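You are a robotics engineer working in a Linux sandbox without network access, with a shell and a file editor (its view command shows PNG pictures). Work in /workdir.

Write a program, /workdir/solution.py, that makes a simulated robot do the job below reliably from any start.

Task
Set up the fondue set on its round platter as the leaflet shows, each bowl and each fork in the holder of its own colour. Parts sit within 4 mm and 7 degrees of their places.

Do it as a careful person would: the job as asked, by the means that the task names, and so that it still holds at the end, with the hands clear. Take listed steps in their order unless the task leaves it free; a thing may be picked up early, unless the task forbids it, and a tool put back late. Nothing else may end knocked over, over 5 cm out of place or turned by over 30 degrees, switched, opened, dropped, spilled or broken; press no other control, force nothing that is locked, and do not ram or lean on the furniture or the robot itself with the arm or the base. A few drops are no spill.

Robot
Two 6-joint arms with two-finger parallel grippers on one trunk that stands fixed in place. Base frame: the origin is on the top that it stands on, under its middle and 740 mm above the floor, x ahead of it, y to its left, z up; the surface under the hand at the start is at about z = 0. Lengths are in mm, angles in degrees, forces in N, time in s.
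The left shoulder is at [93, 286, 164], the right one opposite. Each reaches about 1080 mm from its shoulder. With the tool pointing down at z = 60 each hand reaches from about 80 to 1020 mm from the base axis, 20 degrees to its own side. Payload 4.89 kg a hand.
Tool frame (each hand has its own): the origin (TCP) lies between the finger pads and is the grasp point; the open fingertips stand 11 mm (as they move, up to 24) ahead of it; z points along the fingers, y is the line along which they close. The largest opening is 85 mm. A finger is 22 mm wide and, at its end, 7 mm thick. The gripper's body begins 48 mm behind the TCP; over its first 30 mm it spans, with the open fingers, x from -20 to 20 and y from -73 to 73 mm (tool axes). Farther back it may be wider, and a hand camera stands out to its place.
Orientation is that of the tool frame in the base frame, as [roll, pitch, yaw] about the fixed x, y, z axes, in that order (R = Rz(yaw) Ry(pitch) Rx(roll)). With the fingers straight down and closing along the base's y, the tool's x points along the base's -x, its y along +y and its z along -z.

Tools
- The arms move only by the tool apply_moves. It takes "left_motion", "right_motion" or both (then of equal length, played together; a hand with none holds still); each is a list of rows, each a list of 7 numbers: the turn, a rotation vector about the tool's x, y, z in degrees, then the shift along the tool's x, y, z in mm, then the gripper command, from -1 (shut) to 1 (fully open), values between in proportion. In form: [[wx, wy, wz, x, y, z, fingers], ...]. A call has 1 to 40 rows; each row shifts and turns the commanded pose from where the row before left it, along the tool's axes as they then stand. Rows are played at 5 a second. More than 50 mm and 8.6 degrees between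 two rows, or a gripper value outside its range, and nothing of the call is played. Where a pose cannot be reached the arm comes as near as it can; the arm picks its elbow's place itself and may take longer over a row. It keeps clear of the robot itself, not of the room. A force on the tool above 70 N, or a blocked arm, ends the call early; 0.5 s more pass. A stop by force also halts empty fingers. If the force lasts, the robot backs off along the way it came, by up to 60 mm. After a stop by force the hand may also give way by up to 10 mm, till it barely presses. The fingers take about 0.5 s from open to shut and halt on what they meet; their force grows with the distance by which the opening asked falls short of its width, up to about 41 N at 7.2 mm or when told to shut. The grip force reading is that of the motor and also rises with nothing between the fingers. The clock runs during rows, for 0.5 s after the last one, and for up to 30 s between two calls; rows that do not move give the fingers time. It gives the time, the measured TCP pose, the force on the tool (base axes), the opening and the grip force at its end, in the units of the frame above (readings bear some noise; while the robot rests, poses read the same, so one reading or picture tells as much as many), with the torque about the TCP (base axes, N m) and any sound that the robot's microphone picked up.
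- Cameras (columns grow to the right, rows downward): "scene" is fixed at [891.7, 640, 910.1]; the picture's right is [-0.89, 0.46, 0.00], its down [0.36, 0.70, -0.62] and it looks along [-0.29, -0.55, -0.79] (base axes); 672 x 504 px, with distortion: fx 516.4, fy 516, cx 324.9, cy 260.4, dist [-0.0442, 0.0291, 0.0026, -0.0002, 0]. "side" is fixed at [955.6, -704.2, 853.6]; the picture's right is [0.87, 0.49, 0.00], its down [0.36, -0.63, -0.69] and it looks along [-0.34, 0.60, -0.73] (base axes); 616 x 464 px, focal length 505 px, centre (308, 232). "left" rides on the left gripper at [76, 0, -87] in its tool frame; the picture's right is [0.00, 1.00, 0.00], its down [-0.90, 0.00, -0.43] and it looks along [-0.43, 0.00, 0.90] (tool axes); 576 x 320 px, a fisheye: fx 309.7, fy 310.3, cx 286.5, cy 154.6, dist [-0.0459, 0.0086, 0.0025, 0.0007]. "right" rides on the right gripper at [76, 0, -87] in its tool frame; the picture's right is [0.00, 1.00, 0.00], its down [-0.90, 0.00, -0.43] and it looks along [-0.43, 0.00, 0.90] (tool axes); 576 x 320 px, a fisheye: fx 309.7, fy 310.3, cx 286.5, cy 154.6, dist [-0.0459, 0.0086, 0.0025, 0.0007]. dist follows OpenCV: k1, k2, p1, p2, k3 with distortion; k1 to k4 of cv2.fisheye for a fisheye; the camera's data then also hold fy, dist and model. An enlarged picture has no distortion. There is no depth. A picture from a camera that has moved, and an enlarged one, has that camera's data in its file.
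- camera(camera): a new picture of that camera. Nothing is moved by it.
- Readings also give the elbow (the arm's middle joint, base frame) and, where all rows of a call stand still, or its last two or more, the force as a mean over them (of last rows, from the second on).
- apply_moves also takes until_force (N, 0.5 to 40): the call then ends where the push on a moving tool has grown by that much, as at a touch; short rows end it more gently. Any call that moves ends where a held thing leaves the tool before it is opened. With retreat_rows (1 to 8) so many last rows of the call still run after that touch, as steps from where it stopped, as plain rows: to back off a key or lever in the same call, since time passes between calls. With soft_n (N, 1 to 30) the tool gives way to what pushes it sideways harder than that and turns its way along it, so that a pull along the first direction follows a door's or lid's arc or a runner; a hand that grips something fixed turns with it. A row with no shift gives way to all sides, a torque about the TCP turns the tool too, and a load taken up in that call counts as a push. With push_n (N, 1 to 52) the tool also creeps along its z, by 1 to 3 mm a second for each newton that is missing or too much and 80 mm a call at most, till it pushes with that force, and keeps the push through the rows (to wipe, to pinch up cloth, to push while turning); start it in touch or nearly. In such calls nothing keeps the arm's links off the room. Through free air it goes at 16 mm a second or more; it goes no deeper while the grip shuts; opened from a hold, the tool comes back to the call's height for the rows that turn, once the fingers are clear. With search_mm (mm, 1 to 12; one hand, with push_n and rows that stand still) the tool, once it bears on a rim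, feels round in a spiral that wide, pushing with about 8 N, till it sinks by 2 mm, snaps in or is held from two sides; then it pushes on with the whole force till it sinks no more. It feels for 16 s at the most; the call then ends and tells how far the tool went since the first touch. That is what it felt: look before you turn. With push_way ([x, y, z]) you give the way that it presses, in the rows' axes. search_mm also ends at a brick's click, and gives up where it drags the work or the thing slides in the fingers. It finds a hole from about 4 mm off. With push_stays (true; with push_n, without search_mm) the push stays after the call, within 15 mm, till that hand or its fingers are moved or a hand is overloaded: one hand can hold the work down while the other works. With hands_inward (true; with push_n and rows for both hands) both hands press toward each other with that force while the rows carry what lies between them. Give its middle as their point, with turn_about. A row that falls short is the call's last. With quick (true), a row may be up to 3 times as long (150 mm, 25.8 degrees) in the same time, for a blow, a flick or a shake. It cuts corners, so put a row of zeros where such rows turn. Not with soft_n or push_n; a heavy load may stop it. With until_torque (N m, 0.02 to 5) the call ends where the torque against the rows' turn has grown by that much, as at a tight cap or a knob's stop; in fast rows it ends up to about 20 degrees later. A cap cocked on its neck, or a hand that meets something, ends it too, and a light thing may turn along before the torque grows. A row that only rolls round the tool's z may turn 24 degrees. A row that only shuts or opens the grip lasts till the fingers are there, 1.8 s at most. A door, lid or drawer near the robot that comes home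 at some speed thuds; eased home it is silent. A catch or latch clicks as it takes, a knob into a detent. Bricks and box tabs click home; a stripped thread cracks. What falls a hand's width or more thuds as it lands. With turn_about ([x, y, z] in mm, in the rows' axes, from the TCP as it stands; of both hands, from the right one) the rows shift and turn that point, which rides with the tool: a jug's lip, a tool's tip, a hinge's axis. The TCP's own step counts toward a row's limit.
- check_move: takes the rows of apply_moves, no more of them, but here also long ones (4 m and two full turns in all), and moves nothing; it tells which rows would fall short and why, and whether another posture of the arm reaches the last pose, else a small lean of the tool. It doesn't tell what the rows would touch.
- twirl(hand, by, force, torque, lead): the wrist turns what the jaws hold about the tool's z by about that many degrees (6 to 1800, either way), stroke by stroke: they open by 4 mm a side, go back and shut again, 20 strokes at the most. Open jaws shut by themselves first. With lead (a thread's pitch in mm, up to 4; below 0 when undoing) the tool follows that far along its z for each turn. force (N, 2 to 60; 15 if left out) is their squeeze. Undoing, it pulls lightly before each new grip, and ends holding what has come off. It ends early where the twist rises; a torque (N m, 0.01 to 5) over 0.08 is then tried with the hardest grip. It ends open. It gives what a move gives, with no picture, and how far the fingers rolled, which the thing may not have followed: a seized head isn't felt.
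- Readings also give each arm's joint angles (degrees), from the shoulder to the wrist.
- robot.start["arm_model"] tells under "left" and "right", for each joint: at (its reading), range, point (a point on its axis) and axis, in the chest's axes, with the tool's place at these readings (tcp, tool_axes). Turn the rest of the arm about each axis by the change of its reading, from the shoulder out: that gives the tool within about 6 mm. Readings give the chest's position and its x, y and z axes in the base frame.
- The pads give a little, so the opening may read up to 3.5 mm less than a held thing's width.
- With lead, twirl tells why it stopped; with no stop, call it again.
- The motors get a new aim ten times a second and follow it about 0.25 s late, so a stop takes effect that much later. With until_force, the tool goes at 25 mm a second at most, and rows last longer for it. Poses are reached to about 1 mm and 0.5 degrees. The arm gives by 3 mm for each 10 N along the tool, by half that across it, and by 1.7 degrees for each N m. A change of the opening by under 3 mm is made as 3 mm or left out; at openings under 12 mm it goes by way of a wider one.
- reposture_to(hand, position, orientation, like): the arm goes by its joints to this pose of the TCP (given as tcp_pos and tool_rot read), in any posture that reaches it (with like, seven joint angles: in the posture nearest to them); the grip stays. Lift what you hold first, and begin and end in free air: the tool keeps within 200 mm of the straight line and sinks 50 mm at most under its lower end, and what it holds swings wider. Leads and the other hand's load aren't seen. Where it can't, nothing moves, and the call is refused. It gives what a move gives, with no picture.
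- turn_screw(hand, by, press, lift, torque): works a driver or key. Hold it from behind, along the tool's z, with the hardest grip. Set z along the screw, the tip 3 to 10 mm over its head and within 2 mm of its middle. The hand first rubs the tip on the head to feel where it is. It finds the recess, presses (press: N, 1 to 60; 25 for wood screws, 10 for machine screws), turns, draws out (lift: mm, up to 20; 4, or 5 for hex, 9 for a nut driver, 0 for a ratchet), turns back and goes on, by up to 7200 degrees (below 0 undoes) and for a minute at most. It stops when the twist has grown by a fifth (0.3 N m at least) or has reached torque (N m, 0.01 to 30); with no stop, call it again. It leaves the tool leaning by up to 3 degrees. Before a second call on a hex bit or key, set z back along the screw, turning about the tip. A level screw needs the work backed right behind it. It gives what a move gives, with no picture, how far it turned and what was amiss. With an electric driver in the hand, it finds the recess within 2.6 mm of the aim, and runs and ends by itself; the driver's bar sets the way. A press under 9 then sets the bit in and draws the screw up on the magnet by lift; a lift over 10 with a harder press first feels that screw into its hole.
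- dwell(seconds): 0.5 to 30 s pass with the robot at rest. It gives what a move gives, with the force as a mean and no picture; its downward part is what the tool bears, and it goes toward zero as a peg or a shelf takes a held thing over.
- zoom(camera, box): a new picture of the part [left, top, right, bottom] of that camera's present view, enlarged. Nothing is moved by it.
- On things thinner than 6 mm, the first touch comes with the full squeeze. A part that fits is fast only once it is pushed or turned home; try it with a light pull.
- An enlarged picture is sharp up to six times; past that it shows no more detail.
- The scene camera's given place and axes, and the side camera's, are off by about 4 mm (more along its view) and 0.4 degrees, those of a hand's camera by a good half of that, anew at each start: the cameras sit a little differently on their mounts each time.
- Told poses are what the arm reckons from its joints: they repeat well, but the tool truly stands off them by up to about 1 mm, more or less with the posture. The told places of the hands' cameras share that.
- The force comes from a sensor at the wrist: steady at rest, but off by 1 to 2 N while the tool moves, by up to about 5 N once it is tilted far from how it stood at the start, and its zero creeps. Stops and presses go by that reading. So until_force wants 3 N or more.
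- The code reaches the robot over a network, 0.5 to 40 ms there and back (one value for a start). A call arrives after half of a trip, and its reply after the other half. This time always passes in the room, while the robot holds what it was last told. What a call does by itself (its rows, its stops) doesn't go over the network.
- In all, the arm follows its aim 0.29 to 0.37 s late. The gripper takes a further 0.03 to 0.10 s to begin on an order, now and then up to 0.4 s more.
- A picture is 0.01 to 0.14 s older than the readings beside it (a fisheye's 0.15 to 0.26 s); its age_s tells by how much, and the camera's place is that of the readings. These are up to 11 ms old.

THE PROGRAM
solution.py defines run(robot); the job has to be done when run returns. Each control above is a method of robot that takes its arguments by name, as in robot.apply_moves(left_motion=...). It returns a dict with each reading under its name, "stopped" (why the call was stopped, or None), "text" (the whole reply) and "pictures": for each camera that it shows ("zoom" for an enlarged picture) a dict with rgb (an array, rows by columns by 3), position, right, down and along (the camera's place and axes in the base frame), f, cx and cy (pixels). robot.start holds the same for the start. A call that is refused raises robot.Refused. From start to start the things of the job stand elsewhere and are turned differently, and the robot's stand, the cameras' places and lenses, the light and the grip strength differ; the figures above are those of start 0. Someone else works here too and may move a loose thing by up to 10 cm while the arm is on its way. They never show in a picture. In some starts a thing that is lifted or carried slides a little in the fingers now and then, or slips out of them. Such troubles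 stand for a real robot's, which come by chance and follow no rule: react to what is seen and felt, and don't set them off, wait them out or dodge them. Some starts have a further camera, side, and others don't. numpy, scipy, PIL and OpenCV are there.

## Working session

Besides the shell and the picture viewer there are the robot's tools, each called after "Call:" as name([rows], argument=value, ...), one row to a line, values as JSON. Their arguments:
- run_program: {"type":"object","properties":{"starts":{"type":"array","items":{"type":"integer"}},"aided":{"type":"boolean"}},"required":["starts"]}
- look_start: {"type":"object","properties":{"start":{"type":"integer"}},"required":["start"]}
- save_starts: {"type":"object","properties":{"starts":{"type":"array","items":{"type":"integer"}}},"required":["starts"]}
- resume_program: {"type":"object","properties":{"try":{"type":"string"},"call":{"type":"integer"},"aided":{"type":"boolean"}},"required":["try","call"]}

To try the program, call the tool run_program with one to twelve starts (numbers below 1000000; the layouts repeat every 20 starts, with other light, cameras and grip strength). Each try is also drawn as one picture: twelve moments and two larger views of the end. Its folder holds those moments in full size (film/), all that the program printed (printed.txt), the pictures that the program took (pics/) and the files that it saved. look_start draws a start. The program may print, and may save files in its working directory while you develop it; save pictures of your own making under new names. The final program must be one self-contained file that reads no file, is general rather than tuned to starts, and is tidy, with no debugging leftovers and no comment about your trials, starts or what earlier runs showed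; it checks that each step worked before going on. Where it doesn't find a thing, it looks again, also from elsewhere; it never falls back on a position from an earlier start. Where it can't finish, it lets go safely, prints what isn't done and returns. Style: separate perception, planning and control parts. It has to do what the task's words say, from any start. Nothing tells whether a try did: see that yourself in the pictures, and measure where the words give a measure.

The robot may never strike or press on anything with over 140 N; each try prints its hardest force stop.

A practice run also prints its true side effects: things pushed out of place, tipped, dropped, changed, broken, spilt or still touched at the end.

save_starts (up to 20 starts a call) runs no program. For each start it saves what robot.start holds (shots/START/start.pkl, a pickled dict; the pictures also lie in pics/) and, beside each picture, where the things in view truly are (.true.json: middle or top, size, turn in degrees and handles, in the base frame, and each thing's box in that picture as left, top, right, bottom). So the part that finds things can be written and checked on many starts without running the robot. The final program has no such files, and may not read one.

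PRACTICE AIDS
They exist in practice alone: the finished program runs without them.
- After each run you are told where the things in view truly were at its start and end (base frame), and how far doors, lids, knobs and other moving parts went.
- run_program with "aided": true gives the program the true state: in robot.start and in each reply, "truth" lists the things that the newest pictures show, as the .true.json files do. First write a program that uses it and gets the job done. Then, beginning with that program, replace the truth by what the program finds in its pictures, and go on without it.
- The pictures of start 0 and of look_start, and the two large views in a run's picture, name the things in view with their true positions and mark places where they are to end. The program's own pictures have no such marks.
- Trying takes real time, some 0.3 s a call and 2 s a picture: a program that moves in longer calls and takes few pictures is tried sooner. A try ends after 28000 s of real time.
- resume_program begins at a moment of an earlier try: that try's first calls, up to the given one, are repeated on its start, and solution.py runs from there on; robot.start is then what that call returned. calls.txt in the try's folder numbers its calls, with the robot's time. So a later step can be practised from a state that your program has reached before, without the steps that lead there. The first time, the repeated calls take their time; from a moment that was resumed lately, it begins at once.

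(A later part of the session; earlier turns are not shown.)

```bash
cd /workdir && ls && ls src dev && wc -l src/*.py && cp -r src dev/src_v8 && cat build.py
```

```text
build.py
dev
mont.py
pics
runs
shots
solution.py
src
start0
tr.py
v
dev:
c1.py
c2.py
c3.py
c4.py
cal.pkl
cal0.pkl
cal9.pkl
cal_021_start12.pkl
cal_022_start1.pkl
cal_022_start11.pkl
cal_022_start12.pkl
cal_022_start2.pkl
cal_022_start4.pkl
cal_022_start5.pkl
cal_023_start1.pkl
cal_025_start10.pkl
cal_025_start13.pkl
cal_025_start14.pkl
cal_025_start15.pkl
cal_025_start6.pkl
cal_025_start8.pkl
cal_029_start14.pkl
cal_033_start209.pkl
cal_034_start14.pkl
cal_035_start14.pkl
cal_037_start1.pkl
cal_037_start12.pkl
cal_037_start17.pkl
cal_037_start3.pkl
cal_037_start5.pkl
cal_037_start8.pkl
cal_038_start17.pkl
cal_039_start8.pkl
cal_left.pkl
cal_right.pkl
core.py
dump_all.py
dump_forks.py
dump_held.py
dump_lying.py
dump_sweeps.py
e1.py
e2.py
e3.py
e4.py
e5.py
ed.py
endstate.py
fork_hover.pkl
forks.py
forkv.pkl
held_022_start1.pkl
held_022_start11.pkl
held_022_start12.pkl
held_022_start2.pkl
held_022_start4.pkl
held_022_start5.pkl
hl.py
j1.py
j2.py
j3.py
j4.py
j5.py
j6.py
j7.py
leafv.pkl
lying.pkl
m1.py
m2.py
m3.py
m4.py
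m5.py
m6.py
mlog.py
pics.py
res.py
rodsim.py
rp.py
src_v1
src_v2
src_v3
src_v4
src_v5
src_v6
src_v7
sv_0.pkl
sv_11.pkl
sv_12.pkl
sv_3.pkl
sv_7.pkl
sv_9.pkl
sw
sweeptest.py
t.sh
truth.py
wrap.py
xlib.py

src:
1_geometry.py
2_shapes.py
3_perception.py
4_planning.py
5_scene.py
6_control.py
7_job.py
    97 src/1_geometry.py
   291 src/2_shapes.py
   573 src/3_perception.py
   345 src/4_planning.py
   138 src/5_scene.py
   115 src/6_control.py
   501 src/7_job.py
  2060 total
# build.py [final] [extra.py [NAME=VALUE...]]: joins src/*.py into solution.py; without "final" keeps trace() lines and adds the recorder
import sys,glob,re
files=sorted(glob.glob('/workdir/src/[1-7]*.py'))+[a for a in sys.argv[1:] if a.endswith('.py')]
s=''.join(open(f).read() for f in files)+''.join('\n'+a+'\n' for a in sys.argv[1:] if '=' in a)
if 'final' in sys.argv: s=''.join(l for l in s.splitlines(True) if not re.match(r'\s*trace\(',l))
else: s+=open('/workdir/dev/wrap.py').read()
open('/workdir/solution.py','w').write(s); compile(s,'solution.py','exec'); print(len(s.splitlines()),'lines')
```

```bash
cd /workdir && cat src/1_geometry.py src/2_*.py
```

```text
"""Sets up a fondue set on its platter with two arms and their hand cameras.

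Sections: geometry, shapes, perception, planning, the scene, control, the job.
Lengths are in mm, angles in degrees, forces in N; a pose is a 4 x 4 matrix.
"""
from collections import Counter
from contextlib import contextmanager, suppress
from copy import copy
from dataclasses import dataclass, field, replace
from functools import cached_property, lru_cache
from itertools import cycle, islice, product, takewhile

import cv2
import numpy as np
from numpy.linalg import inv, norm
from scipy.optimize import least_squares, linear_sum_assignment
from scipy.spatial.transform import Rotation


# =============================================================================
# Geometry
# =============================================================================

def frame(position=(0, 0, 0), axes=np.eye(3)):
    pose = np.eye(4)
    pose[:3, :3], pose[:3, 3] = axes, position
    return pose


def shift(x=0.0, y=0.0, z=0.0):
    return frame((x, y, z))


def turn(x=0.0, y=0.0, z=0.0):
    return frame(axes=Rotation.from_rotvec([x, y, z], degrees=True).as_matrix())


def polar(radius, angle, z=0.0):
    """The pose at this radius and angle, with its x axis pointing outward."""
    return turn(z=angle) @ shift(radius, 0, z)


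def carry(pose, points):
    return np.asarray(points, float) @ pose[:3, :3].T + pose[:3, 3]


def nudged(pose, steps, pivot):
    """The poses reached by each row of steps: a shift, and a turn about the pivot."""
    steps = np.atleast_2d(steps)
    turns = Rotation.from_rotvec(steps[:, 3:], degrees=True).as_matrix()
    poses = np.tile(np.eye(4), (len(steps), 1, 1))
    poses[:, :3, :3] = turns @ pose[:3, :3]
    poses[:, :3, 3] = pivot + steps[:, :3] + turns @ (pose[:3, 3] - pivot)
    return poses


def rotation_vector(pose):
    return Rotation.from_matrix(pose[:3, :3]).as_rotvec(degrees=True)


def wrap(angle, period=360.0):
    return (angle + period / 2) % period - period / 2


def heading(pose):
    """The turn about the vertical, read from the pose's y axis."""
    return np.degrees(np.arctan2(-pose[0, 1], pose[1, 1]))


def tilt(pose):
    return np.degrees(np.arccos(np.clip(pose[2, 2], -1, 1)))


def upright(pose, z):
    """The same place and heading, standing level at height z."""
    return shift(pose[0, 3], pose[1, 3], z) @ turn(z=heading(pose))


def apart(first, second):
    """The horizontal distance between two poses."""
    return norm(first[:2, 3] - second[:2, 3])


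def segment(start, end, spacing):
    count = max(2, int(norm(np.subtract(end, start)) / spacing) + 1)
    return np.linspace(start, end, count)


def revolve(radius, z, spacing, least=1):
    count = max(least, int(2 * np.pi * radius / spacing))
    angle = np.linspace(0, 2 * np.pi, count, endpoint=False)
    return np.stack([radius * np.cos(angle), radius * np.sin(angle), np.full(count, z)], 1)


DOWN = turn(y=180)


# =============================================================================
# Shapes: the parts of the set and the robot's hand
# =============================================================================

class Solid:
    """A body turned about its z axis, with the edges that a camera can see on it.

    section: its outline in (r, z); rims: visible circles (r, z); walls: stretches
    (r0, z0, r1, z1) that show a silhouette; lines: straight edges of attachments;
    soles: circles that show only from below.
    A plain body shows no contrast against itself, so only its contour counts;
    a black one is darker than what is beside it, which tells its contour from its shadow and its gleam.
    """
    CELL = 0.25

    def __init__(self, section, rims=(), walls=(), lines=(), soles=(), plain=False, black=False):
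        self.section = np.array(section, float)
        self.rims, self.walls, self.lines, self.soles = rims, walls, lines, soles
        self.plain, self.black = plain, black
        self.radius, self.height = self.section.max(0)

    @cached_property
    def _filled(self):
        cells = np.round(self.section / self.CELL).astype(np.int32) + [0, 4]
        filled = cv2.fillPoly(np.zeros(cells.max(0)[::-1] + 5, np.uint8), [cells], 1)
        return cv2.erode(filled, np.ones((5, 5), np.uint8)).astype(bool)

    @cached_property
    def skin(self):
        """Points that cover the whole surface."""
        corners = zip(self.section, np.roll(self.section, -1, 0))
        rings = [revolve(r, z, 1.5) for a, b in corners for r, z in segment(a, b, 1.5)]
        return np.concatenate(rings + [segment(a, b, 1.5) for a, b in self.lines])

    def edges(self, eye):
        """Edge points and their directions, for a camera at eye."""
        points, ways = [np.zeros((0, 3))], [np.zeros((0, 3))]
        for r, z in (*self.rims, *self.soles) if eye[2] < 0 else self.rims:
            ring = revolve(r, z, 2.2 * np.sqrt(r / 7), 16)
            points.append(ring)
            ways.append(np.cross([0, 0, 1 / r], ring))
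        lines = list(self.lines)
        for (r0, z0, r1, z1), side in product(self.walls, (-1, 1)):
            reach = (r0 + (r1 - r0) * (eye[2] - z0) / (z1 - z0)) / (norm(eye[:2]) + 1e-6)
            if abs(reach) < 0.9:
                angle = np.arctan2(eye[1], eye[0]) + side * np.arccos(reach)
                c, s = np.cos(angle), np.sin(angle)
                lines.append(((r0 * c, r0 * s, z0), (r1 * c, r1 * s, z1)))
        for start, end in lines:
            way = np.subtract(end, start)
            points.append(segment(start, end, max(3.5, norm(way) / 24)))
            ways.append(np.tile(way / norm(way), (len(points[-1]), 1)))
        return np.concatenate(points), np.concatenate(ways)

    def blocks(self, points, eye, behind=False):
        """Whether the body lies between each point and the eye (or behind the point)."""
        rays = eye - points
        rays /= norm(rays, axis=1, keepdims=True)
        offset = [0, 0, self.height / 2] - points
        along = (offset * rays).sum(1)
        room = self.radius ** 2 + self.height ** 2 / 4 - (offset ** 2).sum(1) + along ** 2
        near = np.flatnonzero(room > 0)
        t = along[near, None] + np.sqrt(room[near, None]) * np.linspace(-1, 1, 90)
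        probes = points[near, None] + t[..., None] * rays[near, None]
        rows, columns = self._filled.shape
        r = np.minimum(np.hypot(probes[..., 0], probes[..., 1]) / self.CELL + 0.5, columns - 1)
        z = np.clip(probes[..., 2] / self.CELL + 4.5, 0, rows - 1)
        blocked = np.zeros(len(points), bool)
        blocked[near] = (self._filled[z.astype(int), r.astype(int)] & (behind | (t > 0))).any(1)
        return blocked


def tube(inner, outer, height, top_face, walls=False):
    section = [(inner, 0), (outer, 0), (outer, height), (top_face[0], height),
               (inner, height - top_face[0] + inner)]
    return Solid(section, [(r, height) for r in top_face],
                 [(outer, 5, outer, height - 3)] if walls else ())


def post(radius, height):
    return Solid([(0, 0), (radius, 0), (radius, height), (0, height)])


def alone(solid):
    """A model is a list of solids with their poses; this one has a single solid."""
    return [(solid, np.eye(4))]


def placed(model, pose):
    return [(solid, pose @ at) for solid, at in model]


PLATTER_TOP, PLATTER_RADIUS, MAT_TOP = 22.0, 150.0, 12.0
RING_PLACES = [polar(118, 180 + 72 * k, PLATTER_TOP) for k in range(5)]
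TUBE_PLACES = [polar(126, 72 * k, PLATTER_TOP) for k in range(5)]
SOCKET_PLACES = [polar(68, 180 + 120 * k, PLATTER_TOP) for k in range(3)]
BOWL_RING = tube(24.5, 28.6, 6, (26.3, 28.4))
FORK_TUBE = tube(5.75, 10.5, 60, (7.3, 10.0), walls=True)
SOCKET = tube(4.3, 9.5, 12, (5.3, 8.9))
PLATTER = (alone(Solid([(0, 0), (150, 0), (150, 22), (0, 22)], [(149.5, 22)]))
           + [(tube(28.5, 32.6, 6, (30.3, 32.4)), shift(z=PLATTER_TOP))]
           + [(BOWL_RING, at) for at in RING_PLACES]
           + [(FORK_TUBE, at) for at in TUBE_PLACES]
           + [(SOCKET, at) for at in SOCKET_PLACES])

CUP = alone(Solid([(0, 0), (28, 0), (28, 34), (26.6, 34), (25, 32.4), (25, 4), (0, 4)],
                  [(28, 33.8), (25, 33.5), (28, 0.8)], [(28, 3, 28, 31)]))
TIN = alone(Solid([(0, 0), (23, 0), (23, 21), (0, 21)],
                  [(21, 21), (22.7, 20.5), (23, 1)], [(23, 3, 23, 18)], soles=[(22, 0)]))
CROWN = alone(Solid([(13, 0), (24, 0), (24, 6), (29, 6), (29, 16), (13, 16)],
                    [(28.6, 15.9), (13.5, 15.9), (28.8, 6.2)], soles=[(23.8, 0.1), (13.2, 0.1)]))
LEG = alone(Solid([(0, 0), (4, 0), (4, 11), (7, 11), (7, 81), (4, 81), (4, 92), (0, 92)],
                  [(4, 1), (7, 11.3), (7, 80.7), (4, 91)], [(7, 13, 7, 79), (4, 83, 4, 90)],
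                  plain=True))
LYING_LEG = alone(Solid(LEG[0][0].section, [(4, 1), (7, 11.3), (7, 80.7), (4, 91)],
                        [(4, 2, 4, 9), (7, 13, 7, 79), (4, 83, 4, 90)], plain=True, black=True))
SPOKE = [((57, 4.5, 3), (37, 4.5, 3)), ((57, -4.5, 3), (37, -4.5, 3))]
EYE = Solid([(4.7, 0), (10.5, 0), (10.5, 9), (4.7, 9)],
            [(10.5, 8.7), (10.5, 0.3), (4.7, 8), (4.7, 1)], plain=True)
TRIVET = (alone(Solid([(59, 0), (74, 0), (74, 9), (61, 9), (59, 7)],
                      [(73.8, 8.5), (73.7, 0.3), (59, 6.5), (59, 0.8)], plain=True,
                      lines=[carry(turn(z=120 * k), line) for k in range(3) for line in SPOKE]))
          + [(EYE, polar(68, 180 + 120 * k)) for k in range(3)])
BOWL = alone(Solid([(0, 0), (23.3, 0), (23.3, 8), (27.9, 20), (27.9, 35), (24.9, 35),
                    (24.9, 20), (20, 4), (0, 4)],
                   [(27.9, 35), (24.9, 35), (23.2, 0.8)], [(27.9, 21, 27.9, 33)]))
HANDLE = [((76, 17.5, 57), (90, 17.5, 57)), ((76, -17.5, 57), (90, -17.5, 57)),
          ((92, -15, 57), (92, 15, 57))]
PAN = alone(Solid([(0, 0), (57, 0), (57, 8), (74, 35), (74, 72), (70.2, 72), (70.2, 35),
                   (53, 5), (0, 5)], [(74.1, 71.8), (70.25, 71.8), (52.1, 5)],
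                  lines=[carry(turn(z=side), line) for side in (90, 270) for line in HANDLE]))
GUARD = alone(Solid([(65, 0), (68.5, 0), (68.5, 6), (76.6, 6), (76.6, 7.7), (40, 9), (40, 24.2),
                     (37.4, 24.2), (37.2, 5.4), (65, 7)], [(39.9, 23.6), (37.5, 24.1), (37.15, 5.4), (76.6, 7.4)]))
FORK = alone(Solid([(0, 0), (4, 0), (4, 23), (2, 30), (2, 135), (4, 135), (6.2, 146), (6.2, 187), (6.45, 187),
                    (6.45, 213), (4.5, 215), (0, 215)], [(4, 135), (6.45, 187), (6.2, 213.5)],
                   [(2.05, 50, 2.05, 132), (4, 135, 6.2, 146), (6.2, 147, 6.2, 184), (6.45, 188, 6.45, 212)]))
CAP = alone(Solid([(0, 187), (6.45, 187), (6.45, 213), (4.5, 215), (0, 215)],
                  [(6.45, 187), (6.2, 213.5)], [(6.45, 188, 6.45, 212)], plain=True))
NECK = alone(Solid(FORK[0][0].section, [(4, 135)], [(4, 135, 6.2, 146)]))

LEAFLET_CORNERS = np.array([(0, -212, 1), (0, 212, 1), (-147, 212, 264), (-147, -212, 264)], float)
MAT_CORNERS = np.array([(164 * x, 139.5 * y, MAT_TOP) for x, y in ((1, -1), (1, 1), (-1, 1), (-1, -1))])


def board(corners):
    """The model of a flat thing with these four corners."""
    return alone(Solid([(0, 0), (1, 0), (1, 1)], lines=list(zip(corners, np.roll(corners, -1, 0)))))


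def board_points(corners, spacing):
    a, b, c, d = corners
    return np.concatenate([segment(*ends, spacing) for ends in zip(segment(a, d, spacing), segment(b, c, spacing))])


@dataclass(frozen=True)
class Kind:
    """What a sort of part looks like, and how it is held and seated.

    paint: rings (colour, r, z) on it, None standing for the part's own colour;
    width: what the fingers close on; tips: the height on it that they reach down to;
    depth: how far it enters its holder while it is held; play: its room there to each side;
    fall: how far it sinks on when it is let go; rims: radii of the circles on its top;
    period: its symmetry (0 if round); wall: the radius of the wall that the fingers pinch
    (0 if they go across it); spots: the angles at which it may be held; firm: whether its
    holder can bear being felt over for the hole; slack: how far above its reckoned seat it
    may stop and count as home; waists: the heights at which it is taken when it has fallen;
    flank: the colour that it then shows, if that is another.
    For rods only: stand: what it stands in at first; bar: the stretch (z0, z1) that has its
    colour; lean: how far it is leant against its holder before it is let go; slant: the
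    most that it may stand aslant there.
    """
    model: list
    paint: list
    width: float
    tips: float
    depth: float
    play: float
    fall: float = 0.0
    rims: tuple = ()
    period: float = 0.0
    wall: float = 0.0
    spots: tuple = tuple(range(0, 360, 15))
    firm: bool = False
    slack: float = 2.5
    waists: tuple = ()
    flank: str = ""
    stand: Solid = None
    bar: tuple = ()
    lean: float = 0.0
    slant: float = 2.5

    @property
    def radius(self):
        return self.model[0][0].radius

    @property
    def height(self):
        return self.model[0][0].height

    @cached_property
    def hull(self):
        """Points spread thinly over its surface."""
        return np.vstack([carry(at, solid.skin[::7]) for solid, at in self.model])

    def shown(self, pose):
        """The model of a loose part in this pose: an upright rod's foot is hidden in its stand."""
        if self.stand and tilt(pose) < 20:
            return self.model + alone(self.stand)
        return LYING_LEG if self.model is LEG else self.model

    def reversed(self, pose):
        """The pose in the same place with its ends exchanged."""
        return pose @ shift(z=self.height) @ turn(x=180)

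    def poses_alike(self, pose):
        """The poses that look the same, apart from turns about its axis: a leg's two ends are alike."""
        return [pose, self.reversed(pose)] if self.model is LEG else [pose]

    @property
    def clearance(self):
        """How far the hand rises from its grip to hover clear of the part."""
        return self.height - self.tips + 20 + 0.5 * self.radius


KINDS = {
    "cup": Kind(CUP, [("grey", 16, 34), ("grey", 26.5, 34)], 56, 11, 6, 0.6, rims=(28, 25), firm=True,
                waists=(17,)),
    "tin": Kind(TIN, [("sky", 8, 21), ("sky", 17, 21)], 46, 11, 10, 1.5, fall=20, rims=(22,),
                waists=(10.5,), flank="grey"),
    "crown": Kind(CROWN, [("gold", 16, 16), ("gold", 26, 16)], 58, 6.5, 6, 0.5, rims=(28.5, 13.5),
                  firm=True, waists=(11,)),
    "leg": Kind(LEG, [("dark", 2, z) for z in (25, 45, 65, 80)], 14, 42, 11, 0.5,
                waists=(22, 12, 46, 70, 80), stand=post(11, 12), bar=(11, 81)),
    "trivet": Kind(TRIVET, [("dark", 63, 9), ("dark", 70, 9)], 15, 1.5, 11, 0.6, rims=(74, 59),
                   period=120, wall=66.5, spots=tuple(range(30, 360, 60))),
    "bowl": Kind(BOWL, [(None, 26.4, 35)], 55, 16, 6, 1.0, rims=(27.9, 24.9), waists=(27.5,)),
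    "pan": Kind(PAN, [("orange", 72, 72)], 4, 38, 5, 1.4, rims=(74, 70.2), period=180, wall=72.1,
                spots=tuple(side + angle for side in (0, 180) for angle in range(-45, 46, 15))),
    "guard": Kind(GUARD, [("grey", 50, 10), ("grey", 68, 10)], 3, 11.5, 7, 1.3, rims=(38.7, 76.5), wall=38.7),
    "fork": Kind(FORK, [(None, 2, 195), (None, 2, 208)], 13, 172, 60, 1.5, slack=16,
                 waists=(151, 176, 204), stand=post(11, 70), bar=(187, 215), lean=2.4, slant=6.1),
}

COLOURS = ("red", "yellow", "green", "blue", "purple")
# Each shade: hue and its half width, the range of saturation, the range of brightness against white.
YELLOW = (53, 14, 0.33, 9, 0.4, 9)
PAINTS = {
    "red": [(2, 11, 0.33, 9, 0.25, 9)],
    "yellow": [YELLOW],
    "green": [(118, 42, 0.17, 9, 0.15, 9)],
    "blue": [(230, 18, 0.2, 9, 0.15, 9)],
    "purple": [(288, 30, 0.16, 9, 0.15, 9)],
    "sky": [(205, 14, 0.35, 9, 0.4, 9)],
    "gold": [(39, 13, 0.62, 9, 0.2, 9), YELLOW],
    "orange": [(14, 10, 0.48, 9, 0.4, 9)],
    "grey": [(0, 360, -1, 0.36, 0.25, 9)],
    "dark": [(0, 360, -1, 0.4, -1, 0.48), (0, 360, -1, 9, -1, 0.24)],
}

WIDEST = 85.0
CAMERA_PLACE = np.array([76.0, 0.0, -87.0])
CAMERA_PITCH = 25.45


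def finger_reach(opening):
    """How far the fingertips stand ahead of the TCP."""
    return np.sqrt(57 ** 2 - (opening / 2 - 5.5) ** 2) - 32.4


def hand_boxes(opening):
    """The hand as boxes (low corner, high corner) in the tool frame; fingers first."""
    tip, pad = finger_reach(opening), opening / 2
    finger = [((-11, pad, tip - 38), (11, pad + 7.5, tip)),
              ((-8, pad, tip - 45), (8, pad + 14, tip - 6)),
              ((-15, pad, tip - 60), (15, pad + 22, tip - 36)),
              ((-15, pad, tip - 62), (15, pad + 31, tip - 43)),
              ((-20, 0, -100), (20, 62 + opening / 6, -48))]
    mirrored = [((a[0], -b[1], a[2]), (b[0], -a[1], b[2])) for a, b in finger]
    body = [((-40, -40, -150), (40, 40, -72)), ((-58, -25, -130), (0, 25, -78)),
            ((40, -25, -135), (102, 25, -78))]
    return np.array(finger + mirrored + body, float)


def hand_blocks(points, eye, opening):
    """Whether the fingers lie between each point and the eye (all in the tool frame)."""
    boxes = hand_boxes(opening)[:10] + np.array([-0.8, 0.8])[:, None]
    t = (boxes - eye) / (points - eye + 1e-9)[:, None, None]
    enter, leave = t.min(2).max(2), t.max(2).min(2)
    return ((enter < leave) & (enter < 1) & (leave > 0)).any(1)
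```

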